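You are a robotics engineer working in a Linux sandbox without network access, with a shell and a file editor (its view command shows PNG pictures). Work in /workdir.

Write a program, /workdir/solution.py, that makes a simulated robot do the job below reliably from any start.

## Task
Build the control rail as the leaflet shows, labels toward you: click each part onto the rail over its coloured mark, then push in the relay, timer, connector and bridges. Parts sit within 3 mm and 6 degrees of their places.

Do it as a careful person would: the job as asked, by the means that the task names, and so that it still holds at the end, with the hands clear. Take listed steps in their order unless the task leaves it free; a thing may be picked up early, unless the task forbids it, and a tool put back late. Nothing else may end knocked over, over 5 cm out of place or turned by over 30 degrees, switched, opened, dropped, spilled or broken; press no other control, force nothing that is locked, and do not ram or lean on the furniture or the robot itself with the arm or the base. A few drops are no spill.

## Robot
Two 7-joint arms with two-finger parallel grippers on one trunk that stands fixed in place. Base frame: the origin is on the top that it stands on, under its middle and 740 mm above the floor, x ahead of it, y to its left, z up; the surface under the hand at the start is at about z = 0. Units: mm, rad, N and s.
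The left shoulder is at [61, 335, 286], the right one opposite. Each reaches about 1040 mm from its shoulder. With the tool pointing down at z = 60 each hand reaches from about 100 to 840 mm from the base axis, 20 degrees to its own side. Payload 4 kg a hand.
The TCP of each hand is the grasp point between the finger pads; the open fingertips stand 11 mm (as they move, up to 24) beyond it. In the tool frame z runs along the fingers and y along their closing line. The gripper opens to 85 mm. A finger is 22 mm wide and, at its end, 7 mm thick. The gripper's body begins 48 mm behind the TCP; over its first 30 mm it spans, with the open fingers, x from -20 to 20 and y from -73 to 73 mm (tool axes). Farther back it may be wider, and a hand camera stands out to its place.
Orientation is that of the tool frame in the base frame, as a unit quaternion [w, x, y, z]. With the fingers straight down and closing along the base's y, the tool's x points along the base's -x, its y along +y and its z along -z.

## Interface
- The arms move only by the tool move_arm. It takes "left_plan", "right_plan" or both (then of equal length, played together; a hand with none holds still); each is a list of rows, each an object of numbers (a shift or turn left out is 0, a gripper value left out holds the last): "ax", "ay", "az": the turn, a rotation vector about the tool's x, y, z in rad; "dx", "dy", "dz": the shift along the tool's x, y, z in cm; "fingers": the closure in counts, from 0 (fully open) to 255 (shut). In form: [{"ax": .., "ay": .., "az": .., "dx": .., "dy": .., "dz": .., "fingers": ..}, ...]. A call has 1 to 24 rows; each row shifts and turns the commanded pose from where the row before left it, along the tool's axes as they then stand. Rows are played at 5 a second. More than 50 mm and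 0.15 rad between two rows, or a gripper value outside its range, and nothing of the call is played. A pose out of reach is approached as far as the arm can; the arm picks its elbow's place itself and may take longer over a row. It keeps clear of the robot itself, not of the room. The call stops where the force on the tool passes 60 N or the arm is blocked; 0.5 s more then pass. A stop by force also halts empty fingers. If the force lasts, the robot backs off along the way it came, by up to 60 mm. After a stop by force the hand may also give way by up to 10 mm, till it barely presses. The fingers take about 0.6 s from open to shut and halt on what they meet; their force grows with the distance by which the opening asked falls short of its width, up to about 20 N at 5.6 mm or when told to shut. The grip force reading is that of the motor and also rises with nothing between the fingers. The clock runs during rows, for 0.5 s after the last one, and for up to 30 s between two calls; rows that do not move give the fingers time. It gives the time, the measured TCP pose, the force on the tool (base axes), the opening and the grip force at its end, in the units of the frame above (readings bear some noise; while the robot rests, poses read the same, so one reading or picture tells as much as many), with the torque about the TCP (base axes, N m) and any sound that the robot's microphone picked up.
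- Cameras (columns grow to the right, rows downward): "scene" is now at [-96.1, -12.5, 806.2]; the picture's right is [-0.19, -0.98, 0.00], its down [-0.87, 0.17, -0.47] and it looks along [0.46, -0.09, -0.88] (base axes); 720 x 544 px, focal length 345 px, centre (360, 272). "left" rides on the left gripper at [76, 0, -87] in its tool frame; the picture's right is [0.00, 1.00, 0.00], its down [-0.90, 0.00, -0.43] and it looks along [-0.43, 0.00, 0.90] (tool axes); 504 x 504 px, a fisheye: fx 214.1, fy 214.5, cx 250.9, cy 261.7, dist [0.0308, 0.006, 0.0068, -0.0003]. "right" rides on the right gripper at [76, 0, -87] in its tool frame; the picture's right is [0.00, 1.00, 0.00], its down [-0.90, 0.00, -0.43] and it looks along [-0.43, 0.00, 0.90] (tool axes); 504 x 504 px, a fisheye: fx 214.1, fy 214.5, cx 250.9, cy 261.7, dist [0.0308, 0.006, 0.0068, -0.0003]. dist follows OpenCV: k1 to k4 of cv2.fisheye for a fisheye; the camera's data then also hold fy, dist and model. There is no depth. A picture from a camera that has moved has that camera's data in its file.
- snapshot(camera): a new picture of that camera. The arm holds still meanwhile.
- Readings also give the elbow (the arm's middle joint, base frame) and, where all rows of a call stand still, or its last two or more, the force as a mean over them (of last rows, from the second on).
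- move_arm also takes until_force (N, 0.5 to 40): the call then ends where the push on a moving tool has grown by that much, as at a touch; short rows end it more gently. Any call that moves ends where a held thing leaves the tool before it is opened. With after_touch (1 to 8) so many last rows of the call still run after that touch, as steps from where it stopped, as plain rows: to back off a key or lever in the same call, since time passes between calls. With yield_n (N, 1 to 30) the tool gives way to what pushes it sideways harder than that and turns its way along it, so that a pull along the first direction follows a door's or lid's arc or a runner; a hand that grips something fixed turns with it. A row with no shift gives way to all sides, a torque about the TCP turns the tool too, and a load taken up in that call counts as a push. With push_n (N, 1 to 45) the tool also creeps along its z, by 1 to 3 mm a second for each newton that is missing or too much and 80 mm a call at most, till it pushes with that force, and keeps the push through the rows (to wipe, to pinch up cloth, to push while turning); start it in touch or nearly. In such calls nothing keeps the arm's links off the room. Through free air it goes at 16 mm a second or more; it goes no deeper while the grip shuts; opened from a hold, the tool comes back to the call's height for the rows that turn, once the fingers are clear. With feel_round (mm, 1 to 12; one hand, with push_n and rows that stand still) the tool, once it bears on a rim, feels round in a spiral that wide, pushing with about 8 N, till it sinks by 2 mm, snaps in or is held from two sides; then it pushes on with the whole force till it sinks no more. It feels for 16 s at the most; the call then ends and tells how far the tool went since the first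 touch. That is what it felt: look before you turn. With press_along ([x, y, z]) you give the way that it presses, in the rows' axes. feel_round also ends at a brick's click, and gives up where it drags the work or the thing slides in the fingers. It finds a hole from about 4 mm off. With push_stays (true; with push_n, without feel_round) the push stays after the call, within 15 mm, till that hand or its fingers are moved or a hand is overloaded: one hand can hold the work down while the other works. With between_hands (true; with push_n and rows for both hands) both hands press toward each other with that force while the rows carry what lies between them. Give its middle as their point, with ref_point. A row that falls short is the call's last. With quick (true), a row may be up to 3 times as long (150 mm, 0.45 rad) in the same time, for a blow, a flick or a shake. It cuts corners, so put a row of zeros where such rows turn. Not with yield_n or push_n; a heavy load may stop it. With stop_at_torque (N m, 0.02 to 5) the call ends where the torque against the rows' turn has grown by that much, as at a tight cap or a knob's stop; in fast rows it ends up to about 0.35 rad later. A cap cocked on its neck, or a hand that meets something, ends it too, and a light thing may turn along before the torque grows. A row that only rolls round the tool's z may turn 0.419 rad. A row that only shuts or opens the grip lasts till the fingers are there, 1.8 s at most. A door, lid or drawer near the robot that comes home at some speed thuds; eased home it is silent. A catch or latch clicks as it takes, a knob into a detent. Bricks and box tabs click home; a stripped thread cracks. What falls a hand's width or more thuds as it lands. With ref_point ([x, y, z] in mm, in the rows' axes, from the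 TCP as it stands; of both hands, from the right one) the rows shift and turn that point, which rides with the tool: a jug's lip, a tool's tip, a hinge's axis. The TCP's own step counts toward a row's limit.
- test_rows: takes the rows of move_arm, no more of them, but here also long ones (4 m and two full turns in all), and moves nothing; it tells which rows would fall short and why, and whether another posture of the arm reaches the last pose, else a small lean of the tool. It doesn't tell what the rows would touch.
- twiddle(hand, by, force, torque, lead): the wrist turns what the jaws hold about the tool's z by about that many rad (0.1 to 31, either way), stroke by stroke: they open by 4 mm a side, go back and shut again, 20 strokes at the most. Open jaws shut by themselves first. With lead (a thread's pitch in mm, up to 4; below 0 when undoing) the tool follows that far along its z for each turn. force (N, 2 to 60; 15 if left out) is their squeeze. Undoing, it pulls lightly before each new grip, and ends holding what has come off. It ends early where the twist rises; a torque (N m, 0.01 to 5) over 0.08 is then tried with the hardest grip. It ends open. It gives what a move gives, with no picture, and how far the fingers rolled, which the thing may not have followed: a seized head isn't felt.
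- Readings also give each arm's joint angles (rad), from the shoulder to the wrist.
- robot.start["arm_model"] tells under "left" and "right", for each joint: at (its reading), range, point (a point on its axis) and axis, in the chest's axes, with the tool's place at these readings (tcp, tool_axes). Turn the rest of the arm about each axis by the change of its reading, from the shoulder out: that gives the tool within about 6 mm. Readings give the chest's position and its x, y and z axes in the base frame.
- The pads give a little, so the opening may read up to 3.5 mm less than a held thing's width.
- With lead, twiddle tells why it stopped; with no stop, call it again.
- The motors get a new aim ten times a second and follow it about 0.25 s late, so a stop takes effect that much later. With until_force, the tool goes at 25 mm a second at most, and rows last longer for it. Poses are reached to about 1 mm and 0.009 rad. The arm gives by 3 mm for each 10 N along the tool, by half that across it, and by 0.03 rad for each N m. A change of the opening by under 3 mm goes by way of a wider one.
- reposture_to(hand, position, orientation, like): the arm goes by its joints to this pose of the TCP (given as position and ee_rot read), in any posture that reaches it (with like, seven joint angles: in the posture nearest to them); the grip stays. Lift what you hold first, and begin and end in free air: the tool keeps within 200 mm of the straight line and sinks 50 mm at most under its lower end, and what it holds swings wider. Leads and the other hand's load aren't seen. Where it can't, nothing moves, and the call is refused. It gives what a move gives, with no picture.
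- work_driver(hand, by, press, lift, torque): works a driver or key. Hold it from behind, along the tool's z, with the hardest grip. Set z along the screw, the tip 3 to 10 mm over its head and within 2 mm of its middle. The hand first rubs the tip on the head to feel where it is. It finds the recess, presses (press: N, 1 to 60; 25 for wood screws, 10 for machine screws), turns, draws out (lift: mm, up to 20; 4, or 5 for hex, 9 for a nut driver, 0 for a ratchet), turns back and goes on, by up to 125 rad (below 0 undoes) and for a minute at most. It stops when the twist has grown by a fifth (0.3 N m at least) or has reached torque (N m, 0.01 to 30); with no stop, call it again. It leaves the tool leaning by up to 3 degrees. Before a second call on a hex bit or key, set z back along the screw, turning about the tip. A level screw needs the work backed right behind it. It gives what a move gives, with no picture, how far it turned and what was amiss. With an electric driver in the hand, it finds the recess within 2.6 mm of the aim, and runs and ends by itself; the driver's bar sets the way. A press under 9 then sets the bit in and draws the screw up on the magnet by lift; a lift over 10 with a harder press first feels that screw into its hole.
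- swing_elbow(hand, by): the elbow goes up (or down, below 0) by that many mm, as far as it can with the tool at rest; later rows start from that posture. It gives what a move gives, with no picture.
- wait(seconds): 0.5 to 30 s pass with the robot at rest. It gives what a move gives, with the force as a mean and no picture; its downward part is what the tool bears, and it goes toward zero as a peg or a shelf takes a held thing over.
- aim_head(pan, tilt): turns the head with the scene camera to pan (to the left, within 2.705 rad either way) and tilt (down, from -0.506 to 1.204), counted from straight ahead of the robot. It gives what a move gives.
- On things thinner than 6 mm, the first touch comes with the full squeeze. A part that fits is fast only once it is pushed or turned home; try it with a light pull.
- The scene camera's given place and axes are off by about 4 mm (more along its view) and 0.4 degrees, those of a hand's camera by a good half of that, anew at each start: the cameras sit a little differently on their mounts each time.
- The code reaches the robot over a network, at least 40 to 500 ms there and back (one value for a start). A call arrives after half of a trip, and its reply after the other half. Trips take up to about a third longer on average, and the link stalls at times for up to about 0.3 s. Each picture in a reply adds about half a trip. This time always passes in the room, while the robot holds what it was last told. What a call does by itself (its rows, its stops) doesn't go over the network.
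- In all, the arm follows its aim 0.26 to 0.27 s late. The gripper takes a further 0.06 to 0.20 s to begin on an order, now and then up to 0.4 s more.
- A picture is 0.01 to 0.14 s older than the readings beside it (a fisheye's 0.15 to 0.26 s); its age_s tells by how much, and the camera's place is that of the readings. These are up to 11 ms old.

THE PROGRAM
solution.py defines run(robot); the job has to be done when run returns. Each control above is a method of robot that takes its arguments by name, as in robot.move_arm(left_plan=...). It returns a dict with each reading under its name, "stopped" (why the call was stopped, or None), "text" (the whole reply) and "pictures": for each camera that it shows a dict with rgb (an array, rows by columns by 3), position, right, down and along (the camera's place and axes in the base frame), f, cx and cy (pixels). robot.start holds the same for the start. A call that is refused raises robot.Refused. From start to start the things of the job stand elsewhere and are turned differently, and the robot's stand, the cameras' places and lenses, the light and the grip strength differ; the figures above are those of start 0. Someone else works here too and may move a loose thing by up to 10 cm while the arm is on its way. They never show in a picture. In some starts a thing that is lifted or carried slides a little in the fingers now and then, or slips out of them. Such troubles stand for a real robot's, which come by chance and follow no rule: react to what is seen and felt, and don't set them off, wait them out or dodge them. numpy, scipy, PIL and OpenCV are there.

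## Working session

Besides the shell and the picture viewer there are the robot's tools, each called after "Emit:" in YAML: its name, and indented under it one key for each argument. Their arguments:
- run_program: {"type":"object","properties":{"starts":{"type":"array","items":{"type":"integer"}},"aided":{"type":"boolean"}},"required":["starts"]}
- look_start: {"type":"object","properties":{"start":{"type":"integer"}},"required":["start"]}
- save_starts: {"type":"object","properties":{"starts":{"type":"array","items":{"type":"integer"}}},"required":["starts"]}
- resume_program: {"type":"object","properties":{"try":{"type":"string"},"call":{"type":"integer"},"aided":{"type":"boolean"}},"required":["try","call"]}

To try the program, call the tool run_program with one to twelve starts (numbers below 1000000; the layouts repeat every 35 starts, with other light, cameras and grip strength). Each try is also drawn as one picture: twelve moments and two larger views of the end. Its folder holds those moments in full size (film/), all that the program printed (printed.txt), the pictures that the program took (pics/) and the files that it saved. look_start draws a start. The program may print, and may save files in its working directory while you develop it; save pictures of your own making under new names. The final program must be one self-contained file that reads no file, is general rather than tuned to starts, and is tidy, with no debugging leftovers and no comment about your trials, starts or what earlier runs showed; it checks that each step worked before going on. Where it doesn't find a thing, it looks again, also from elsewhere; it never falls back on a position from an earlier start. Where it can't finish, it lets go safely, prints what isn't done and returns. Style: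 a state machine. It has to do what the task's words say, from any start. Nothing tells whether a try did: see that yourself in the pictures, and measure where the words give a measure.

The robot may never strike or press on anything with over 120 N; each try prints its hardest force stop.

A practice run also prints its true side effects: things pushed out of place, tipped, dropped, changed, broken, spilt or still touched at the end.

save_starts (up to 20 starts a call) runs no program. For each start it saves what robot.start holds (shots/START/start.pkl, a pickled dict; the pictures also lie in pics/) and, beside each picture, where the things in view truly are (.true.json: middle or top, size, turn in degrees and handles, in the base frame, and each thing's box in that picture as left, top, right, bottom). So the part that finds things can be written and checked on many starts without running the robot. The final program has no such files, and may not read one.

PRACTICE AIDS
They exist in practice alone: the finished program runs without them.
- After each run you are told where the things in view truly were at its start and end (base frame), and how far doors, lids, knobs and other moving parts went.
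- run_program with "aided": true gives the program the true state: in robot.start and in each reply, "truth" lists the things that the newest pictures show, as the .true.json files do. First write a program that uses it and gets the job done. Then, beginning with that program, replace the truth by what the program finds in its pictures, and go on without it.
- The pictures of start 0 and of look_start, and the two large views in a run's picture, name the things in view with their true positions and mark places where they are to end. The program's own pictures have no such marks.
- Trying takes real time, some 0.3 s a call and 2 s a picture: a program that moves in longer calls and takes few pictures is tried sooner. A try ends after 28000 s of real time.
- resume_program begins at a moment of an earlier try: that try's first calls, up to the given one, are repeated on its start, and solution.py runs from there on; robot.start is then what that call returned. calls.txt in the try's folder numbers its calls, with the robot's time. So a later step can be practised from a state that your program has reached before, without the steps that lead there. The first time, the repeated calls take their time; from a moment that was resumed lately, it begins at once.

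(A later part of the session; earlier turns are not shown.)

```bash
cd /workdir; cat src/h_motion.py src/i_plan.py
```

```text
# -------------------------------------------------------------------------------------- motion

UPPER_ARM, FOREARM, HAND = 420.8, 314.4, 309.5
CRUISE = 99.    # the height at which the lowest point of a hand or its load travels
STIFFNESS = np.array([6.7, 6.7, 2.3])    # of an upright tool, in N for each mm
WRIST_TO_TOOL = np.diag([-1., -1., 1.])


class Setback(Exception):
    """A step did not go as planned."""


class Refusal(Setback):
    """The robot would not carry out a call."""


def chain_of_balls(a, b, radius, step=25.):
    return Balls(np.linspace(a, b, 1 + math.ceil(np.linalg.norm(np.subtract(b, a)) / step)), radius)


MAST = [Thing(Shape([box((-130, 80), 58, 40, 112)], step=0)),
        Balls([(0, 0, z) for z in (0, 15, 30)], 53.), chain_of_balls((-15, 0, 110), (-150, 0, 760), 32.),
        Balls([(-115, 0, 810)], 95.)]


def gap_to(centres, radii, obstacles, enough):
    """Least distance between a set of spheres and the obstacles, capped at enough."""
    middle = (centres.min(0) + centres.max(0)) / 2
    extent = (length(centres - middle) + radii).max()
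    least = enough
    for obstacle in obstacles:
        if obstacle.distance(middle[None])[0] - extent < least:
            least = min(least, float((obstacle.distance(centres) - radii).min()))
    return least


def zyz(M):
    return np.stack([np.arctan2(M[:, 1, 2], M[:, 0, 2]), np.arccos(np.clip(M[:, 2, 2], -1, 1)),
                     np.arctan2(M[:, 2, 1], -M[:, 2, 0])], 1)


class Arm:
    """One arm's readings, kinematics and body."""

    def __init__(self, rig, name):
        self.rig, self.name = rig, name
        left = name == 'left'
        self.shoulder = np.array([60., 330. if left else -330., 285.7])
        self.signs = np.array([-1, 1, 1, 1, 1, 1, 1] if left else [1, 1, -1, 1, -1, 1, -1])
        self.limits = np.array(rig.robot.start['arm_model'][name]['range'])
        self.column = chain_of_balls(self.shoulder * (1, 1, 0), self.shoulder, 51., 18.)
        self.mount = np.eye(4)    # how the camera sits off its given place
        self.load = None          # the held part, with its pose in the tool frame
        self.seen = None          # the same part as the hand's camera first showed it
        self.width = 0.           # its width between the pads

    def read(self, key):
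        return np.array(self.rig.reading[f'{self.name}_{key}'], float)

    @property
    def tool(self):
        return pose(self.read('position'), Rotation.from_quat(np.roll(self.read('ee_rot'), -1)).as_matrix())

    @property
    def joints(self):
        return self.read('joint angles')

    @property
    def gap(self):
        return float(np.clip(self.read('finger_gap'), 0, 85))

    @property
    def held(self):
        """The held part in the base frame."""
        return Part(self.load.kind, self.tool @ self.load.pose)

    def links(self, joints):
        """Elbows, wrists and tool poses for rows of joint angles."""
        a = np.degrees(np.atleast_2d(joints) * self.signs).T
        upper = rot('z', a[0]) @ rot('y', a[1]) @ rot('z', a[2])
        fore = upper @ rot('y', a[3])
        T = np.tile(np.eye(4), (len(upper), 1, 1))
        T[:, :3, :3] = fore @ rot('z', a[4]) @ rot('y', a[5]) @ rot('z', a[6]) @ WRIST_TO_TOOL
        elbow = self.shoulder + UPPER_ARM * upper[:, :, 2]
        wrist = elbow + FOREARM * fore[:, :, 2]
        T[:, :3, 3] = wrist + HAND * T[:, :3, 2]
        return elbow, wrist, T

    def postures(self, T):
        """All joint angles that put the tool at T, and how awkward each of them is."""
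        wrist = T[:3, 3] - HAND * T[:3, 2]
        span = float(length(wrist - self.shoulder))
        if not 240 < span < 722:
            return np.zeros((0, 7)), np.zeros(0)
        axis = (wrist - self.shoulder) / span
        along = (UPPER_ARM ** 2 - FOREARM ** 2 + span ** 2) / (2 * span)
        top = unit(UP - axis * axis[2])
        swing = np.radians(np.arange(-72., 73, 4) + 1e-3)[:, None]
        elbow = self.shoulder + along * axis + math.sqrt(UPPER_ARM ** 2 - along ** 2) * (
            top * np.cos(swing) + np.cross(axis, top) * np.sin(swing))
        upper, fore = unit(elbow - self.shoulder), unit(wrist - elbow)
        hinge = unit(np.cross(upper, fore))
        first = zyz(np.stack([np.cross(hinge, upper), hinge, upper], 2))
        last = zyz(np.stack([np.cross(hinge, fore), hinge, fore], 1) @ T[:3, :3] @ WRIST_TO_TOOL)
        bend = np.arccos((upper * fore).sum(1))[:, None]
        both = [[angles, angles * (1, -1, 1) + (np.pi, 0, np.pi)] for angles in (first, last)]
        q = np.concatenate([np.hstack([a, bend, b]) for a, b in itertools.product(*both)]) * self.signs
        q = (q + np.pi) % (2 * np.pi) - np.pi
        room = np.minimum(q - self.limits[:, 0], self.limits[:, 1] - q).min(1)
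        cost = (np.tile(abs(swing[:, 0]), 4) + .5 * abs(q[:, 2]) + .25 * q[:, 4] ** 2 + 5 * np.maximum(0, .35 - room)
                + 3 * np.maximum(0, .35 - abs(q[:, 5])) + .8 * (q[:, 5] < 0) + np.maximum(0, abs(q[:, 0]) - 1.8))
        keep = room > .07
        return q[keep], cost[keep]

    def follow(self, joints, T):
        """The posture that reaches a near pose T from the given one, or None."""
        q, _ = self.postures(T)
        change = abs(q - joints).max(1, initial=0)
        return q[change.argmin()] if len(q) and change.min() < .9 else None

    def limb(self, joints):
        """Spheres round the links down to the gripper, for rows of joint angles."""
        elbow, wrist, T = self.links(joints)
        chains = [np.linspace(self.shoulder + 0 * elbow, elbow, 10)[1:], np.linspace(elbow, wrist, 9)[1:],
                  np.linspace(wrist, T[:, :3, 3] - 150 * T[:, :3, 2], 6)[1:]]
        return np.concatenate(chains).transpose(1, 0, 2), np.repeat([56., 52., 47.], [9, 8, 5]), T

    def body(self, joints=None):
        """The whole arm above its column, roughly, as an obstacle."""
        centres, radii, T = self.limb(self.joints if joints is None else joints)
        hand = placed(T[0], [(0, 35, -55), (0, -35, -55), (0, 0, -5), (0, 0, -105), (68, 0, -110), (55, 0, -155)])
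        return Balls(np.concatenate([centres[0], hand]), np.r_[radii, 44, 44, 54, 48, 32, 48])

    def hand(self):
        return hand_balls(self.gap, self.load)

    def clearance(self, joints, hand, obstacles, floor=None, enough=40.):
        """Least distance from the obstacles, and from the level floor, over rows of joint angles."""
        limbs, radii, tools = self.limb(joints)
        hands = hand.centres @ tools[:, :3, :3].transpose(0, 2, 1) + tools[:, None, :3, 3]
        least = enough if floor is None else min(enough, float((hands[..., 2] - hand.radii).min() - floor))
        least = gap_to(limbs.reshape(-1, 3), np.tile(radii, len(limbs)), obstacles, least)
        least = gap_to(limbs[:, -7:].reshape(-1, 3), np.tile(radii[-7:], len(limbs)), [self.column], least)
        for i in range(0, len(hands), 4):
            some = hands[i:i + 4]
            least = gap_to(some.reshape(-1, 3), np.tile(hand.radii, len(some)), [self.column] + obstacles, least)
        return least


def way_out(T):
    """The most upward direction in the plane of the pads."""
    return unit(UP - T[:3, 1] * T[2, 1])


def sweep(a, b):
    return np.linspace(a, b, 2 + int(abs(b - a).max() / .07))


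class Rig:
    """The robot's two arms, moved clear of each other and of the room."""

    def __init__(self, robot):
        self.robot, self.reading = robot, robot.start
        self.arms = [Arm(self, 'left'), Arm(self, 'right')]
        self.room = []    # walls and other tall things
        self.snaps = 0    # how often a part was heard to click home

    def other(self, arm):
        return self.arms[arm is self.arms[0]]

    def fixtures(self, arm):
        return self.room + MAST + [self.other(arm).column]

    def call(self, control, **arguments):
        try:
            self.reading = getattr(self.robot, control)(**arguments)
        except self.robot.Refused as refusal:
            raise Refusal(f'{control} was refused: {refusal}')
        self.snaps += any(line.startswith('heard') and ('snap' in line or 'click' in line)
                          for line in self.reading['text'].splitlines())
        return self.reading

    def look(self, arm):
        picture = self.robot.snapshot(camera=arm.name)['pictures'][arm.name]
        bodies = MAST + [a.column for a in self.arms] + [self.other(arm).body()]
        view = View(picture, arm.mount, arm.tool, arm.gap, bodies)
        view.arm = arm
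        return view

    def best_posture(self, arm, T, hand, margin=10., near=None):
        """A good posture for the pose T that is clear of the fixtures, and its cost; or None."""
        q, cost = arm.postures(T)
        fixtures = self.fixtures(arm)
        if not len(q) or gap_to(placed(T, hand.centres), hand.radii, fixtures + [arm.column], margin) < margin:
            return None
        cost = cost + .12 * abs(q - (arm.joints if near is None else near)).max(1)
        for i in np.argsort(cost)[[0, *range(1, min(len(q), 36), 3)]]:
            centres, radii, _ = arm.limb(q[i])
            if gap_to(centres[0], radii, fixtures, margin + 8) >= margin + 8:
                return q[i], cost[i]
        return None

    def route(self, arm, goal, obstacles, shunned=()):
        """Postures that lead to the goal along straight lines in the joints, but not first to a shunned one; or None."""
        start, hand = arm.joints, arm.hand()
        floor = CRUISE - 15
        need = min([15.] + [arm.clearance(q, hand, obstacles, floor) - 3 for q in (start, goal)])
        stops = [start, goal]
        for t, (q2, q4) in itertools.product((0, .5, 1), ((.45, 1.55), (.05, 1.95), (-.2, 1.8))):
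            blend = start + t * (goal - start)
            stops.append(np.array([blend[0] * (1 - .3 * (abs(blend[0]) > 1.6)), q2, 0, q4, 0, np.pi - q2 - q4, blend[6]]))
        stops += [q - (0, lift, 0, lift / 3, 0, -lift, 0) for q in (start, goal) for lift in (.12, .3)]
        random = np.random.default_rng(len(shunned))
        stops += [start + random.random() * (goal - start) + random.normal((0, -.2, 0, 0, 0, 0, 0), .35) for _ in range(16)]
        stops = stops[:2] + [q for q in np.clip(stops[2:], arm.limits[:, 0] + .1, arm.limits[:, 1] - .1)]
        known = {}

        def passable(leg):
            if leg not in known:
                path = sweep(stops[leg[0]], stops[leg[1]])
                known[leg] = all(arm.clearance(q, hand, obstacles, floor, need) >= need for q in (path[-1], path[::4], path))
            return known[leg]

        duration = abs(np.array(stops)[:, None] - np.array(stops)).max(2) + .5
        ways = [(0, *via, 1) for n in range(3) for via in itertools.permutations(range(2, len(stops)), n)]
        barred = {i for i, stop in enumerate(stops) for q in shunned if abs(stop - q).max() < .2}
        ways = [way for way in ways if way[1] not in barred]
        for way in sorted(ways, key=lambda w: sum(duration[leg] for leg in zip(w, w[1:]))):
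            legs = list(zip(way, way[1:]))
            if all(passable(leg) for leg in [legs[0], legs[-1]] + legs):
                return [stops[i] for i in way]
        return None

    def make_way(self, arm, postures):
        """Folds the other arm away if it stands near any of these postures."""
        other = self.other(arm)

        def distance(joints):
            return gap_to(*swept, [other.body(joints)], 200.)

        bodies = [arm.body(q) for q in postures]
        swept = np.concatenate([b.centres for b in bodies]), np.concatenate([b.radii for b in bodies])
        if distance(other.joints) > 45:
            return
        roll, turn = other.joints[6], other.joints[0]
        parks = [np.array([q1, q2, 0, q4, 0, np.pi - q2 - q4, roll])
                 for q1 in np.arange(-2.8, 2.9, .4) for q2, q4 in ((-.2, 2.05), (.15, 1.75))]
        obstacles = self.fixtures(other)
        parks = [q for q in parks if other.clearance(q, other.hand(), obstacles) > 20]
        for park in sorted(parks, key=lambda q: 2 * abs(q[0] - turn) + abs(q[0]) - min(distance(q), 130) / 12)[:6]:
            if distance(park) > 20 and self.go(other, park, obstacles + [arm.body()]):
                return

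    def swing(self, arm, a, b, T=None):
        """Moves an arm from one posture to another, in pieces that are straight enough for the robot."""
        path = arm.links(sweep(a, b))[2][:, :3, 3]
        stray = length(path - np.linspace(path[0], path[-1], len(path))).max()
        sag = min(path[0, 2], path[-1, 2]) - path[:, 2].min()
        pieces = 1 + int(math.sqrt(max(stray / 130, sag / 25)))
        for i, q in enumerate(np.linspace(a, b, pieces + 1)[1:], 1):
            target = T if T is not None and i == pieces else arm.links(q)[2][0]
            reply = self.call('reposture_to', hand=arm.name, position=target[:3, 3].tolist(), like=q.tolist(),
                              orientation=np.roll(Rotation.from_matrix(target[:3, :3]).as_quat(), 1).tolist())
            if reply['stopped']:
                raise Setback(f'the {arm.name} arm was stopped: {reply["stopped"]}')

    def go(self, arm, goal, obstacles, T=None):
        """Takes an arm to a posture, by another route where the robot refuses one. Tells whether it got there."""
        shunned = []
        while len(shunned) < 5:
            way = self.route(arm, goal, obstacles, shunned)
            if not way:
                break
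            try:
                for a, b in zip(way, way[1:]):
                    self.swing(arm, a, b, T if b is way[-1] else None)
                return True
            except Refusal:
                shunned.append(b)
        return False

    def travel(self, arm, T, joints=None, beside=False):
        """Takes the tool to T through free air. With beside, the other arm stays where it is."""
        if joints is None:
            found = self.best_posture(arm, T, arm.hand())
            if not found:
                raise Setback(f'the {arm.name} arm cannot reach {T[:3, 3].round()}')
            joints = found[0]
        fixtures = self.fixtures(arm)
        if not beside:
            way = self.route(arm, joints, fixtures) or [arm.joints, joints]
            self.make_way(arm, [q for a, b in zip(way, way[1:]) for q in sweep(a, b)[::2]] + [joints])
        if not self.go(arm, joints, fixtures + [self.other(arm).body()], T):
            raise Setback(f'the {arm.name} arm finds no way to {T[:3, 3].round()}')

    def shift(self, arm, move, turn=np.zeros(3), step=30., rest=0, gap=None, **options):
        """Moves the tool in a straight line by a shift and a rotation vector (rad), both in base axes."""
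        R = arm.tool[:3, :3]
        n = max(1, math.ceil(length(np.asarray(move, float)) / step), math.ceil(length(turn) / .12))
        twist = R.T @ turn / n
        rows = []
        for _ in range(n):
            rows.append(dict(zip(('dx', 'dy', 'dz', 'ax', 'ay', 'az'), np.r_[R.T @ move / n / 10, twist].tolist())))
            R = R @ Rotation.from_rotvec(twist).as_matrix()
< truncated lines 307-357 >
...that is left for another pick
FACES = [np.eye(3), rot('y', 90), rot('y', -90), rot('x', 90), rot('x', -90), rot('x', 180)]
Grip = namedtuple('Grip', 'tool width span opening cost')   # tool is in the part's frame; span is the width, if askew
Reach = namedtuple('Reach', 'tool hover joints cost')       # joints is the posture at hover, clear above tool
Pick = namedtuple('Pick', 'part arm grip reach purpose cost')


def hover_over(T, hand):
    """The pose on the way out from T at which the hand is high enough to travel."""
    lowest = (placed(T, hand.centres)[:, 2] - hand.radii).min()
    return pose(way_out(T) * max(CRUISE - lowest, 25) / way_out(T)[2]) @ T


def clearances(tools, hand, obstacles, enough=6.):
    """For each of some similar tool poses, the hand's least distance from the table and the obstacles."""
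    found = [np.zeros(0)]
    for i in range(0, len(tools), 64):
        points = hand.centres @ tools[i:i + 64, :3, :3].transpose(0, 2, 1) + tools[i:i + 64, None, :3, 3]
        least = np.minimum(points[..., 2] - hand.radii, enough)
        middles = points.mean(0)
        spread = length(points - middles).max(0) + hand.radii
        for obstacle in obstacles:
            near = obstacle.distance(middles) - spread < enough
            if near.any():
                least[:, near] = np.minimum(least[:, near], obstacle.distance(points[:, near]) - hand.radii[near])
        found.append(least.min(1))
    return np.concatenate(found)


def grips_on(kind, hold, R, offsets, depths):
    """Tool poses in a part's frame that grip a hold with the tool turned by R; the width gripped; their costs."""
    middle, width = hold.mean(0), round(abs(R[:, 1]) @ (hold[1] - hold[0]))
    ticks = [[middle[k]] if abs(R[k, 1]) > .5 else spaced(*hold[:, k], 1.) for k in range(3)]
    face = (np.stack(np.meshgrid(*ticks), -1).reshape(-1, 3) - middle) @ R
    offsets, tips = np.array(offsets, float), face[:, 2].min() - .5 + np.array(depths)
    across, along = 1. * (abs(face[:, 0] - offsets[:, None]) < PAD_WIDTH / 2), 1. * (face[:, 2] < tips[:, None])
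    area = across @ along.T + 1e-6
    lever = (across * face[:, 0]) @ along.T / area - (kind.shape.middle - middle) @ R[:, 0]
    i, j = np.nonzero(area > 45)
    tools = np.tile(pose(R=R), (len(i), 1, 1))
    tools[:, :3, 3] = middle + np.c_[offsets[i], np.zeros(len(i)), tips[j] - tip_reach(width)] @ R.T
    return tools, width, 70 / area[i, j] + abs(lever[i, j]) / 15


def resting(kind, R):
    """The pose of a part that is turned by R and stands on the table at the origin."""
    return pose(-R @ kind.shape.middle * (1, 1, 0) - UP * (kind.shape.corners @ R[2]).min(), R)


def turns_needed(kind, R):
    """How many quarter turns a part is from the way in which it is best picked up: upright, a bridge flat."""
    if kind in BRIDGES:
        return round(math.acos(min(abs(R[2, 1]), 1)) / (np.pi / 2), 1)
    return round(lean_of(R[:3, 2]) / 90, 1)


class Planner:
    """Chooses grips and postures that keep clear of everything."""

    def __init__(self, rig, bench):
        self.rig, self.bench = rig, bench
        self.failed = []    # arms with tool poses that did not work

    def obstacles(self, place, but=None):
        bench = self.bench
        things = bench.fixed + bench.loose + bench.tall + MAST + [arm.column for arm in self.rig.arms]
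        return [thing for thing in things if thing is not but and thing.distance(place[None])[0] < 300]

    def reach(self, arm, T, width, load, empty=False):
        """How an arm comes down to T; with its load or, if empty, to fetch it. None if it cannot."""
        laden = hand_balls(width, load)
        found = self.rig.best_posture(arm, T, hand_balls(width), 3.)
        hover = hover_over(T, hand_balls(85) if empty else laden)
        if not found or any(arm.follow(found[0], high) is None for high in (hover, hover_over(T, laden))):
            return None
        joints = arm.follow(found[0], hover)
        if arm.clearance(joints, hand_balls(85) if empty else laden, self.rig.fixtures(arm)) < 5:
            return None
        repeats = sum(other is arm and length((T - U)[:3, 3]) < 40 and angle_of(inv(U) @ T) < 20 for other, U in self.failed)
        return Reach(T, hover, joints, .5 * found[1] + 2.5 * repeats)

    def best_grip(self, part, tools, width, costs, skew=0):
        """The best of some grips that is free to be taken, or None. A skew turns the hand about the vertical."""
        obstacles = self.obstacles(part.middle)
        if not len(tools) or lean_of(-(part.pose @ tools[0])[:3, 2]) > STEEPEST:
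            return None
        span = width
        if skew:
            tools = inv(part.pose) @ pose(part.middle, rot('z', skew)) @ pose(-part.middle) @ part.pose @ tools
            span = 2 * abs(local(tools[0], part.shape.corners)[:, 1]).max()
        order = np.argsort(costs)
        order = order[clearances(part.pose @ tools[order], hand_balls(span + 3), obstacles, 1.) >= .9]
        way = way_out(part.pose @ tools[0])
        path = np.array([pose(way * h) for h in (4, 8, 13, 19, 26, 35, 48, 65, 90)])
        best = None
        for i, opening in itertools.product(order[np.unique(np.geomspace(1, len(order), 24).astype(int)) - 1]
                                            if len(order) else (), (span + 15, span + 7)):
            if best is None or costs[i] + 4 / 6 < best.cost:
                T, hand = part.pose @ tools[i], hand_balls(opening)
                room = min(clearances(path @ T, hand, obstacles).min(), clearances(T[None], hand, obstacles)[0] * 5)
                if room > 1.5 and (best is None or costs[i] + 4 / room < best.cost):
                    best = Grip(tools[i], width, span, min(opening, 85), costs[i] + 4 / room)
        return best

    def mounting(self, arm, load, width, goal):
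        """How an arm brings the part in its hand to its place, or None."""
        obstacles, found = self.obstacles(goal[:3, 3]), []
        for twin in load.kind.twins:
            T = goal @ twin @ inv(load.pose)
            room = min(clearances(T[None], hand_balls(width + more), obstacles)[0] for more in (0, 6))
            reach = room > -.3 and lean_of(-T[:3, 2]) < 20 and self.reach(arm, T, width, load)
            found += [reach._replace(cost=reach.cost + 1 / np.clip(room, .3, 3))] if reach else []
        return min(found, key=lambda reach: reach.cost, default=None)

    def fetchers(self, kind, goal):
        """The arms by which a part gets to its place: those that reach it or, for a bridge, hand it to one that does."""
        able = [arm for arm in self.rig.arms
                if any(self.rig.best_posture(arm, goal @ facing_down(UP * 60, yaw), hand_balls(40)) for yaw in (0, 180))]
        return [self.rig.other(arm) for arm in able] if kind in BRIDGES else able

    def free_spots(self, arm, fetchers, but):
        """The roomiest places on the bare table that an arm and one of the fetchers reach."""
        bench = self.bench
        spots = bench.cells[4:-4:3, 4:-4:3].reshape(-1, 3) * (1, 1, 0)
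        easy = {arm: abs(length((spots - arm.shoulder)[:, :2]) - 485) < 175 for arm in self.rig.arms}
        spots = spots[easy[arm] & np.any([easy[other] for other in fetchers or [arm]], 0) & (spots[:, 0] > 100)]
        things = [thing for thing in bench.fixed + bench.loose + bench.leads if thing is not but]
        room = np.min([thing.shape.hull.distance(local(thing.pose, spots + UP * 10)) for thing in things]
                      + [thing.distance(spots + UP * z) - 40 for thing in bench.tall + MAST for z in (10, 70)], 0)
        worth = np.minimum(room, 65) - .04 * length(spots - bench.board.middle)
        for _, T in self.failed:
            worth -= 40 * (length((spots - T[:3, 3])[:, :2]) < 50)
        chosen = []
        for _ in range(8):
            chosen.append(spots[worth.argmax()])
            worth[length(spots - chosen[-1]) < 70] = -1e9
        return chosen

    def setting_down(self, arm, load, width, goal, but=None):
        """How an arm sets the part in its hand down on the table, as near to upright as it can; or None."""
        kind, hands = load.kind, [hand_balls(width), hand_balls(width + 12)]
        spots = self.free_spots(arm, self.fetchers(kind, goal), but)
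        for R in sorted(FACES, key=lambda R: (turns_needed(kind, R), abs(R[2]) @ kind.shape.size)):
            T = resting(kind, R) @ inv(load.pose)
            lift = max(0., 1 - clearances(T[None], hands[0], [])[0])
            if lean_of(-T[:3, 2]) > STEEPEST + 3 or lift > 3:
                continue
            found = []
            for rank, spot in enumerate(spots):
                obstacles = self.obstacles(spot, but)
                for yaw in range(0, 360, 45):
                    U = pose(spot + UP * lift, rot('z', yaw)) @ T
                    path = np.array([raised(U, h) for h in (6, 30, 60)])
                    if all(clearances(path, hand, obstacles).min() > 5.5 for hand in (hands[1], hand_balls(width, load))):
                        reach = self.reach(arm, U, width, load)
                        found += [reach._replace(cost=reach.cost + .2 * rank + TURN_COST * turns_needed(kind, R))] if reach else []
                if len(found) > 5:
                    break
            if found:
                return min(found, key=lambda reach: reach.cost)
        return None

    def meeting(self, giver, load, width):
        """Where an arm offers a bridge, held by its ends, to the other one: the Reach of each, or None."""
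        taker, found = self.rig.other(giver), []
        for x, z in itertools.product((330, 280, 380, 230), (165, 220)):
            T = facing_down((x, 0, z), math.copysign(90, taker.shoulder[1]), 45)
            T = T if (T @ load.pose)[2, 2] > 0 else T @ pose(R=rot('z', 180))
            offer = self.rig.best_posture(giver, T, hand_balls(width, load), 20.)
            for yaw in (0, 180) if offer else ():
                U = T @ load.pose @ facing_down((0, 0, load.kind.holds[0][1, 2] - 7 + tip_reach(9)), yaw)
                hover = U @ pose((0, 0, -75))
                take = self.rig.best_posture(taker, hover, hand_balls(85), 20.)
                if take and taker.follow(take[0], U) is not None:
                    repeats = sum(length((V - T)[:3, 3]) < 30 or length((V - U)[:3, 3]) < 30 for _, V in self.failed)
                    found.append((Reach(T, T, offer[0], .3 * offer[1] + repeats + z / 200), Reach(U, hover, take[0], .3 * take[1])))
        return min(found, key=lambda pair: pair[0].cost + pair[1].cost, default=None)

    def picks_to_mount(self, part, goal):
        """Picks after which the part can go straight to its place."""
        obstacles = self.obstacles(goal[:3, 3], part)
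        for yaw in (0, 180):
            tools, width, costs = grips_on(part.kind, part.kind.holds[0], rot('z', yaw) @ rot('y', 180), range(-9, 10),
                                           (7, 9, 11, 12, 13, 16, 20, 24))
            for twin in part.kind.twins:
                room = np.min([clearances(goal @ twin @ tools, hand_balls(width + more), obstacles, 3.) for more in (0, 6)], 0)
                keep = room > 1
                grip = self.best_grip(part, tools[keep], width, costs[keep] + 3 / room[keep] - .5)
                for arm in self.rig.arms if grip else ():
                    yield arm, grip, 'carry', lambda load: self.mounting(arm, load, width, goal)

    def picks_to_hand_over(self, part, goal):
        """Picks of a lying bridge by its ends that leave its top free."""
        for yaw, pitch in itertools.product((90, 270), (90, -90)):
            R = rot('z', yaw) @ rot('y', pitch)
            tools, width, costs = grips_on(part.kind, part.kind.holds[0], R, [-12 * R[2, 0]], (7, 8))
            grip = self.best_grip(part, tools, width, costs + 1)
            for arm in self.fetchers(part.kind, goal) if grip else ():
                yield arm, grip, 'hand_over', lambda load: (self.meeting(arm, load, width) or [None])[0]

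    def picks_to_set_down(self, part, goal, skews=(0,)):
        """Picks after which the part can be set down in the open, turned toward upright."""
        kind, options = part.kind, []
        closings = [*rot('z', [0, 90, 180, 270]), *rot('x', [90, -90])]
        for hold, closing, pitch in itertools.product(kind.holds, closings, range(0, 360, 15)):
            turn = closing @ rot('y', pitch)
            leans = [lean_of(-R @ turn[:, 2]) for R in [part.pose[:3, :3]] + FACES]
            faces = [(turns_needed(kind, R), lean, i) for i, (R, lean) in enumerate(zip(FACES, leans[1:])) if lean <= STEEPEST]
            if leans[0] <= STEEPEST and faces:
                turns, lean, i = min(faces)
                tools, width, costs = grips_on(kind, hold, turn, range(-12, 13, 3), np.arange(6, 28, 1.5))
                lift = np.maximum(0, 1.5 - clearances(resting(kind, FACES[i]) @ tools, hand_balls(width), []))
                costs += TURN_COST * turns + (leans[0] / 55) ** 2 + (lean / 55) ** 2 + lift / 2
                if (lift < 3).any():
                    options.append((costs[lift < 3].min(), tools[lift < 3], width, costs[lift < 3], turns))
        for (_, tools, width, costs, turns), skew in itertools.product(sorted(options, key=lambda o: o[0]), skews):
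            grip = self.best_grip(part, tools, width, costs + 3 - TURN_COST * turns + abs(skew) / 15, skew)
            for arm in self.rig.arms if grip else ():
                yield arm, grip, 'set_down', lambda load: self.setting_down(arm, load, width, goal, part)

    def weigh(self, part, options, enough=8):
        """The first few options that an arm can carry out, with their whole costs."""
        picks = []
        for arm, grip, purpose, onward in options:
            load = Part(part.kind, inv(grip.tool))
            reach = self.reach(arm, part.pose @ grip.tool, grip.width, load, empty=True)
            then = reach and onward(load)
            picks += [Pick(part, arm, grip, reach, purpose, grip.cost + reach.cost + then.cost)] if then else []
            if len(picks) >= enough:
                break
        return picks

    def pick(self, parts, goal, aside=False):
        """The best way to pick up one of the parts for the goal or, with aside, to take it out of the way; or None."""
        picks = []
        for part in () if aside else parts:
            picks += self.weigh(part, self.picks_to_mount(part, goal))
            picks += self.weigh(part, self.picks_to_hand_over(part, goal)) if part.kind in BRIDGES else []
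        for part in parts:
            if min([pick.cost for pick in picks], default=99) > 6.5:
                picks += self.weigh(part, self.picks_to_set_down(part, goal), 6)
        for part in parts:
            if min([pick.cost for pick in picks], default=99) > 13:
                picks += self.weigh(part, self.picks_to_set_down(part, goal, (12, -12, 24, -24)), 4)
        return min(picks, key=lambda pick: pick.cost, default=None)
```

```bash
cd /workdir; cat src/g_bench.py src/j_look.py
```

```text
# ------------------------------------------------------------------- what is where on the table

SURE = .42    # the support from which a find counts


def rests(kind, usual):
    """The turns in which a kind lies on a level floor: the usual ones, or the rare ones."""
    faces = [np.eye(3), rot('x', 180), rot('y', 90), rot('x', 90), rot('y', -90), rot('x', -90)]
    for i, R in enumerate(faces[:4] if kind.two_way else faces):
        flat = abs(R[2]) @ kind.shape.size < kind.shape.size.min() + 1
        if usual == (flat or i == 0 and kind not in BRIDGES):
            yaws = np.arange(0, 180 if kind.two_way and i < 2 else 360, 6 if kind.shape.radius > 28 else 10)
            yield rot('z', yaws) @ R, abs(R[2]) @ kind.shape.size / 2


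def leanings(kind):
    """Turns in coarse steps all round."""
    tilts = [rot('y', a) @ rot('z', b) for a in (35, 65, 115, 145) for b in range(0, 180 if kind.two_way else 360, 45)]
    return np.concatenate([rot('z', np.arange(0, 360, 18)) @ R for R in tilts])


def best_views(views, place, blockers=(), count=3):
    """The views that show a place best, from different sides."""
    probes = place + np.array([(0, 0, 5), (16, 16, 5), (-16, 16, 5), (16, -16, 5), (-16, -16, 5)])
    ranks = {}
    for view in views:
        rank = length(view.eye - place) + length((view.eye - place)[:2])
        hidden = (~view.shows(probes, blockers)).sum() if rank < 850 else 5
        if hidden < 3:
            ranks[view] = rank + 120 * hidden
    chosen = []
    for view in sorted(ranks, key=ranks.get):
        if all(length(view.eye - other.eye) > 25 for other in chosen):
            chosen.append(view)
    return chosen[:count]


def climb(kind, T, patches, level):
    """Tilts and shifts a part for as long as the evidence for it grows."""
    turns = Rotation.from_rotvec(np.radians(list(itertools.product((-1, 0, 1), repeat=3))))
    best = -1e9
    for size, step in ((16, 2.5), (7, 1.3)):
        tilts = Rotation.from_rotvec(size * turns.as_rotvec()).as_matrix()
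        for _ in range(4):
            (better, evidence), = sweep_shape(kind.shape, kind.paint, tilts @ T[:3, :3], placed(T, kind.shape.middle),
                                              lattice(2 * step, step, 2 * step), patches, level)
            if evidence <= best:
                break
            T, best = better, evidence
    return T


def right_way_up(kind, T, views):
    """The pose of a block that stands on one of its ends, going by the marks on its top where near views show them."""
    over = pose(kind.shape.middle, rot('x', 180)) @ pose(-kind.shape.middle)
    upright = T if T[2, 2] > 0 else T @ over
    x, y, z = kind.shape.size
    face = placed(upright, grid(spaced(2.5 - x / 2, x / 2 - 2.5, 1), spaced(2.5 - y / 2, y / 2 - 2.5, 1), z))
    mottles = []
    for view in views:
        sight = view.eye - face.mean((0, 1))
        if length(sight) ** 3 < 290 ** 2 * sight[2] and view.shows(face.reshape(-1, 3)).all():
            colours = sample(view.rgb, view.project(face)).astype(float)
            detail = colours - cv2.GaussianBlur(colours, (0, 0), 3, borderType=cv2.BORDER_REFLECT)
            mottles.append(length(detail.std((0, 1))) / length(colours.mean((0, 1))))
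    return T if not mottles else upright if max(mottles) > .04 else upright @ over


class Bench:
    """The table with the board, the trays, the leaflet and the parts."""

    def __init__(self, table, board, trays, leaflet):
        self.table, self.board, self.trays, self.leaflet = table, board, trays, leaflet
        self.tall = room_bodies(table, leaflet)
        self.loose, self.fitted, self.leads = [], [], []
        (x0, x1), (y0, y1) = table
        self.cells = grid(np.arange(x0 + 15, x1 - 15, 5.), np.arange(y0 + 15, y1 - 15, 5.), 15.)

    @property
    def fixed(self):
        return [self.board] + self.trays + self.fitted

    def balance(self, view):
        """Tells a view the bare table's colour in it."""
        points = self.cells[::4, ::4].reshape(-1, 3) * (1, 1, 0)
        points = points[np.argsort(length(points - view.eye))[:900]]
        for body in [self.board, self.tall[1]] + self.trays:
            points = points[body.shape.hull.distance(local(body.pose, points)) > 12]
        points = points[view.shows(points, self.tall[1:])][:400]
        if len(points) > 15:
            view.white = np.log(np.median(sample(view.rgb, view.project(points)), 0) + 6.)
        return view

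    def spots(self, views, least=.11):
        """Places with edges or colours that no known thing accounts for, the clearest first."""
        cells = self.cells.reshape(-1, 3)
        total, weight = np.zeros(len(cells)), np.full(len(cells), .15)
        for view in views:
            if view.cells is None:
                near = np.flatnonzero(length(cells - view.eye) < min(480, 2 * view.eye[2]))
                view.cells = near[view.shows(cells[near], self.tall[1:])]
                strength, direction = ridges(view.rgb)
                strength = np.maximum(strength - .3, 0)
                maps = np.dstack([strength, strength * np.cos(2 * direction), strength * np.sin(2 * direction),
                                  np.isin(colour_names(view.rgb, view.white), range(2, DIM))]) * view.free[..., None]
                view.signs = sample(cv2.GaussianBlur(maps, (0, 0), 2), view.project(cells[view.cells]))
            signs = np.zeros((len(cells), 4), np.float32)
            signs[view.cells] = view.signs
            for thing in self.fixed + self.loose:
                covered = Thing(thing.shape.hull, thing.pose).hides(view.eye, cells[view.cells], 4)
                signs[view.cells[covered], :3 if thing in self.trays else 4] = 0
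            signs = cv2.GaussianBlur(signs.reshape(len(self.cells), -1, 4), (0, 0), 2.2).reshape(-1, 4)[view.cells]
            corners = np.maximum(signs[:, 0] - length(signs[:, 1:3]), 0)
            share = np.minimum(330 / length(cells[view.cells] - view.eye), 1.2) ** 4
            total[view.cells] += share * np.sqrt(corners + .15 * signs[:, 3] ** 2)
            weight[view.cells] += share
        level = cv2.GaussianBlur((total / weight).reshape(self.cells.shape[:2]), (0, 0), 1.8).ravel()
        known = set(self.loose)
        while level.max() > least:
            place = cells[level.argmax()]
            yield place
            level[length(cells - place) < 27] = 0
            for part in set(self.loose) - known:
                near = np.flatnonzero(level > least)
                level[near[part.distance(cells[near]) < 28]] = 0
            known = set(self.loose)

    def floors(self, place, span):
        """The heights on which a part near a place may stand, each with the height that hides it."""
        found, bare = [], True
        for thing in [self.board] + self.trays:
            outside = (abs(local(thing.pose, place) - thing.shape.middle) - thing.shape.size / 2)[:2].max()
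            bare &= outside > -span
            if outside < 0:
                found += [(BOARD_TOP, 0), (RAIL_TOP, 0)] if thing is self.board else [(TRAY_FLOOR, TRAY_TOP), (TRAY_TOP, 0)]
        return [(0., 0.)] * bool(bare) + found

    def appraise(self, kind, T, views, patches, level, freedom, others):
        """Fits a part to the views; gives it with the evidence for it, or None if it cannot be so."""
        T, support = fit(kind.shape, T, views, others, freedom, (4, 2.5))
        if kind in BLOCKS and abs(T[2, 2]) > .9:
            T = right_way_up(kind, T, views)
        part = Part(kind, T)
        skin = placed(T, kind.shape.skin)
        room = gap_to(skin, np.zeros(len(skin)), self.fixed + MAST + self.tall, skin[:, 2].min())
        colour = colour_match(kind, T, views, others)
        if not -3 < room < 3 or support < .3 or colour < (-.2 if kind.colour in ('plain', 'dark') else .25):
            return None
        (_, part.score), = sweep_shape(kind.shape, kind.paint, T[None, :3, :3], part.middle, lattice(1, 1), patches, level)
        part.support = support
        part.score *= (.5 + support) * (1 if freedom is ON_PLANE else .9)
        return part

    def identify(self, place, views, kinds, span=None, thorough=False):
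        """The part of one of these kinds that the views show best near a place, or None."""
        others = [t for t in self.fixed + self.loose if t.distance(place[None])[0] < 130]
        patches = [Patch(view, place + UP * 5, 70) for view in views]
        for patch, tray in itertools.product(patches, self.trays):
            if tray.distance(place[None])[0] < 50:
                patch.discount(tray)
        inner = [patch.colours[:, patch.size // 3:-patch.size // 3, patch.size // 3:-patch.size // 3] for patch in patches]
        present = np.mean([(maps > 0).sum((1, 2)) for maps in inner], 0) > 25
        guesses = []
        for kind in kinds:
            if present[COLOURS.index('blue' if kind is SUPPLY and not thorough else kind.colour)]:
                shifts = lattice(span or 8 + .55 * kind.shape.radius, 2.3)
                lying = [*rests(kind, True), *(rests(kind, False) if thorough else ())]
                for (floor, level), (turns, height) in itertools.product(self.floors(place, 25), lying):
                    found = sweep_shape(kind.shape, kind.paint, turns, (*place[:2], floor + height), shifts, patches, level, 2)
                    guesses += [(evidence, kind, T, level) for T, evidence in found]
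        guesses.sort(key=lambda guess: -guess[0])
        guesses = [guess for guess in guesses if guess[0] > max(10, .5 * guesses[0][0])]
        parts = [self.appraise(kind, T, views, patches, level, ON_PLANE, others) for _, kind, T, level in guesses[:6]]
        if thorough and guesses:
            _, kind, T, _ = guesses[0]
            middle = placed(T, kind.shape.middle)
            level = max(level for _, level in self.floors(middle, 0))
            starts = sweep_shape(kind.shape, kind.paint, leanings(kind), middle, lattice(8, 2.6, 8), patches, level, 5)
            for T in [T for T, _ in starts] + [T for _, other, T, _ in guesses[:3] if other is kind]:
                parts.append(self.appraise(kind, climb(kind, T, patches, level), views, patches, level, ANY_WAY, others))
        return max(filter(None, parts), key=lambda part: part.score, default=None)

    def confirm(self, part, views):
        """Tells whether the views show a loose part about where it was, and corrects its pose."""
        others = [t for t in self.fixed + self.loose if t is not part and t.distance(part.middle[None])[0] < 130]
        patches = [Patch(view, part.middle, 70) for view in views]
        level = max(level for _, level in self.floors(part.middle, 0))
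        (near, _), = sweep_shape(part.shape, part.kind.paint, rot('z', np.arange(-12, 13, 4)) @ part.pose[:3, :3], part.middle,
                                 lattice(8, 1.3), patches, level)
        guesses = [part.pose, near] + [near @ pose(R=rot('z', 180))] * (not part.kind.two_way)
        finds = [self.appraise(part.kind, T, views, patches, level, ON_PLANE, others) for T in guesses]
        best = max(filter(None, finds), key=lambda found: found.score, default=None)
        if best is None or best.support < SURE - .04 or best.score < 20:
            return False
        part.pose, part.score, part.support = best.pose, best.score, best.support
        return True

    def follow_board(self, views, held=()):
        """Tells whether the views show the board, and corrects its pose."""
        reach = (8, 5, 2.5, 2)
        T, support = fit(BOARD, self.board.pose, views, [*self.fitted, *self.loose, *held], reach=reach)
        guesses = [find_board(view) for view in views if support < .5]
        finds = [fit(BOARD, guess, views, held, reach=reach) for guess in guesses if guess is not None]
        T, support = max(finds + [(T, support)], key=lambda found: found[1])
        if support > .45:
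            for part in self.fitted:
                part.pose = T @ inv(self.board.pose) @ part.pose
            self.board.pose = T
        return support > .45

    def review(self, views):
        """Brings what is known up to date with new views, where they show it."""
        seen = best_views(views, self.board.middle, self.tall[1:])
        if seen:
            self.follow_board(seen)
        for tray in self.trays:
            seen = best_views(views, tray.middle, self.tall[1:])
            T, support = fit(tray.shape, tray.pose, seen, self.loose, reach=(8, 5, 2.5))
            if len(seen) > 1 and support < .45:
                T, support = find_tray(tray.shape, tray.pose, seen, 110, 30)
            tray.pose = T if support > .45 else tray.pose
        for part in self.loose + self.leads:
            seen = best_views(views, part.middle, self.tall[1:])
            if len(seen) > 1 and (part in self.leads or not self.confirm(part, seen)):
                (self.leads if part in self.leads else self.loose).remove(part)

    def missing(self):
        """The kinds of the kit's parts that are not accounted for."""
        return list(Counter(KIT) - Counter(part.kind for part in self.loose + self.fitted))

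    def faint_spots(self, views):
        return self.spots(views, .06)

    def pockets(self, _):
        return [placed(tray.pose, (x, y, 15)) for tray in self.trays for x, y, _, _ in POCKETS[TRAYS.index(tray.shape)]]

    def tops(self, _):
        return [p for thing in [self.board] + self.trays for p in placed(thing.pose, grid(*(
            spaced(a, b, 36) for a, b in thing.shape.bounds.T[:2]), 15).reshape(-1, 3))]

    def find_parts(self, views, rounds):
        """Adds the missing parts that the views show. Each round names places, kinds and thoroughness."""
        for places, kinds, thorough in rounds:
            for place in places(views) if set(kinds) & set(self.missing()) else ():
                wanted = [kind for kind in self.missing() if kind in kinds]
                if not wanted:
                    break
                seen = best_views(views, place, self.tall[1:])
                if seen and all(part.distance(place[None])[0] > 6 for part in self.loose):
                    part = self.identify(place, seen, wanted, thorough=thorough)
                    if part and not thorough and (part.support < .52 or part.kind in BRIDGES and part.middle[2] > 6):
                        part = self.identify(part.middle, best_views(views, part.middle, self.tall[1:]) or seen, wanted,
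                                             thorough=part.kind in BRIDGES) or part
                    if part:
                        self.admit(part)

    def admit(self, part):
        """Takes up a find in place of weaker ones in the same space; a weak one is only a lead."""
        sure = bool(part.support > SURE and part.score > 25)
        skin = placed(part.pose, part.shape.skin)
        rivals = [other for other in self.loose + self.leads
                  if other.distance(skin).min() < -3 or length(other.middle - part.middle) < 8]
        if all((sure, part.score) > (other in self.loose, other.score) for other in rivals):
            self.loose = [other for other in self.loose if other not in rivals] + [part] * sure
            self.leads = [other for other in self.leads if other not in rivals] + [part] * (not sure)


# -------------------------------------------------------------------------------------- looking

class Lookout:
    """Takes the hands' cameras to where they are needed, and measures with them."""

    def __init__(self, rig, bench):
        self.rig, self.bench = rig, bench
        self.field = None    # a view with open fingers, to tell what a camera would see

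    def look(self, arm):
        return self.bench.balance(self.rig.look(arm))

    def visit(self, arm, T):
        """The view from a tool pose, or None if the arm cannot get there."""
        try:
            if arm.gap < 80:
                self.rig.grip(arm, 85)
            self.rig.travel(arm, T)
            self.rig.rest(arm)
        except Setback:
            return None
        return self.look(arm)

    def calibrate(self, arm, twist):
        """Finds how an arm's camera sits, by looking at the board from three sides. Gives the views, or none."""
        board, views = self.bench.board, []
        side = heading(board.middle - arm.shoulder) + twist
        for turn in (90, 180, 270)[::1 if arm.joints[6] * arm.signs[6] > 0 else -1]:
            poses = [facing_down(board.pose[:3, 3] + UP * 112, side + turn + more) @ pose((-back, 0, 0))
                     for more in (0, 25, -25, 50, -50) for back in (45, 10, -40)]
            tries = (self.visit(arm, T) for T in poses if self.rig.best_posture(arm, T, hand_balls(85), 20))
            views += itertools.islice(filter(None, itertools.islice(tries, 3)), 1)
        guesses = [T for T in map(find_board, views) if T is not None]
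        if len(views) < 2 or not guesses:
            return []
        guess = pose(np.mean(guesses, 0)[:3, 3], Rotation.from_matrix(np.array(guesses)[:, :3, :3]).mean().as_matrix())
        mount, T, support = max((calibrate(views, start) for start in (guess, board.pose)), key=lambda found: found[2])
        if support < .68:
            return []
        arm.mount, board.pose, self.field = mount, T, views[0]
        for view in views:
            view.pose = view.given @ mount
        return views

    def viewpoints(self, cells, height, wanted, shift):
        """Arms with tool poses from which each of the cells is seen often enough."""
        rig, field = self.rig, self.field
        camera = inv(field.tool) @ field.given
        blockers = rig.room[1:] + MAST + [arm.column for arm in rig.arms]
        lo, hi = cells.min(0) - 70 + shift, cells.max(0) + 100
        options = []
        for eye in grid(np.arange(lo[0], hi[0], 80), np.arange(lo[1], hi[1], 80), height - CAMERA[2]).reshape(-1, 3):
            near = np.flatnonzero(length(cells - eye) < 1.4 * eye[2])
            for body in blockers:
                near = near[~body.hides(eye, cells[near])]
            for arm, turn in itertools.product(rig.arms, (90, 180, 270)):
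                T = facing_down(eye, heading(eye - arm.shoulder) + turn) @ pose(-CAMERA)
                if len(near) and 200 < length((T[:3, 3] - arm.shoulder)[:2]) < 680:
                    covered = near[sample(field.free, field.project(cells[near], T @ camera)) > 0]
                    worth = (1 if turn == 180 else .85) * (.7 if eye[1] * np.sign(arm.shoulder[1]) < -30 else 1)
                    options.append((arm, T, covered, worth * (1.3 - .3 * length(cells[covered] - eye) / eye[2])))
        chosen, lacking = [], np.full(len(cells), wanted)
        while options:
            gains = [worth @ lacking[covered] for _, _, covered, worth in options]
            if max(gains) < 3:
                break
            arm, T, covered, _ = options.pop(int(np.argmax(gains)))
            if rig.best_posture(arm, T, hand_balls(85), 25):
                lacking[covered] = np.maximum(lacking[covered] - 1, 0)
                chosen.append((arm, T))
                options = [option for option in options if length((option[1] @ camera - T @ camera)[:3, 3]) > 50]
        return chosen

    def scan(self, place, radius, height, wanted=2, shift=0.):
        """Views of the table within a radius of a place."""
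        cells = self.bench.cells[3::7, 3::7] if radius > 100 else self.bench.cells[::3, ::3]
        cells = cells[(length((cells - place)[..., :2]) < radius) & (cells[..., 0] > -95)]
        for body in self.rig.room + MAST + [arm.column for arm in self.rig.arms]:
            cells = cells[body.distance(cells) > 5]
        views, plan = [], self.viewpoints(cells, height, wanted, shift) if len(cells) else []
        for arm in self.rig.arms[::-1]:
            poses = [T for other, T in plan if other is arm]
            while poses:
                ways = [abs(self.rig.best_posture(arm, T, hand_balls(85))[0] - arm.joints).max() for T in poses]
                views.append(self.visit(arm, poses.pop(int(np.argmin(ways)))))
        return list(filter(None, views))

    def find_load(self, arm, view):
        """The held part in the tool frame as a view shows it, which is only across the line of sight."""
        part, (x, y, z) = arm.held, arm.tool[:3, :3].T
        across = unit(np.cross(y, part.middle - view.eye))
        freedom = np.array([[*across, 0, 0, 0], [*y, 0, 0, 0], [0, 0, 0, *y]])
        turns = Rotation.from_rotvec(np.outer(np.radians(np.arange(-36, 37, 3)), y)).as_matrix() @ part.pose[:3, :3]
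        (slid, _), = sweep_shape(part.shape, part.kind.paint, turns, part.middle, lattice(12, 1.)[:, :2] @ (x, z),
                                 [Patch(view, part.middle, 70)])
        finds = [fit(part.shape, T, [view], self.bench.fitted, freedom, (3, 2), .3) for T in (part.pose, slid)]
        T, support = finds[finds[1][1] > finds[0][1] + .08]
        seen = Part(part.kind, inv(arm.tool) @ T)
        seen.support = support
        return seen
```

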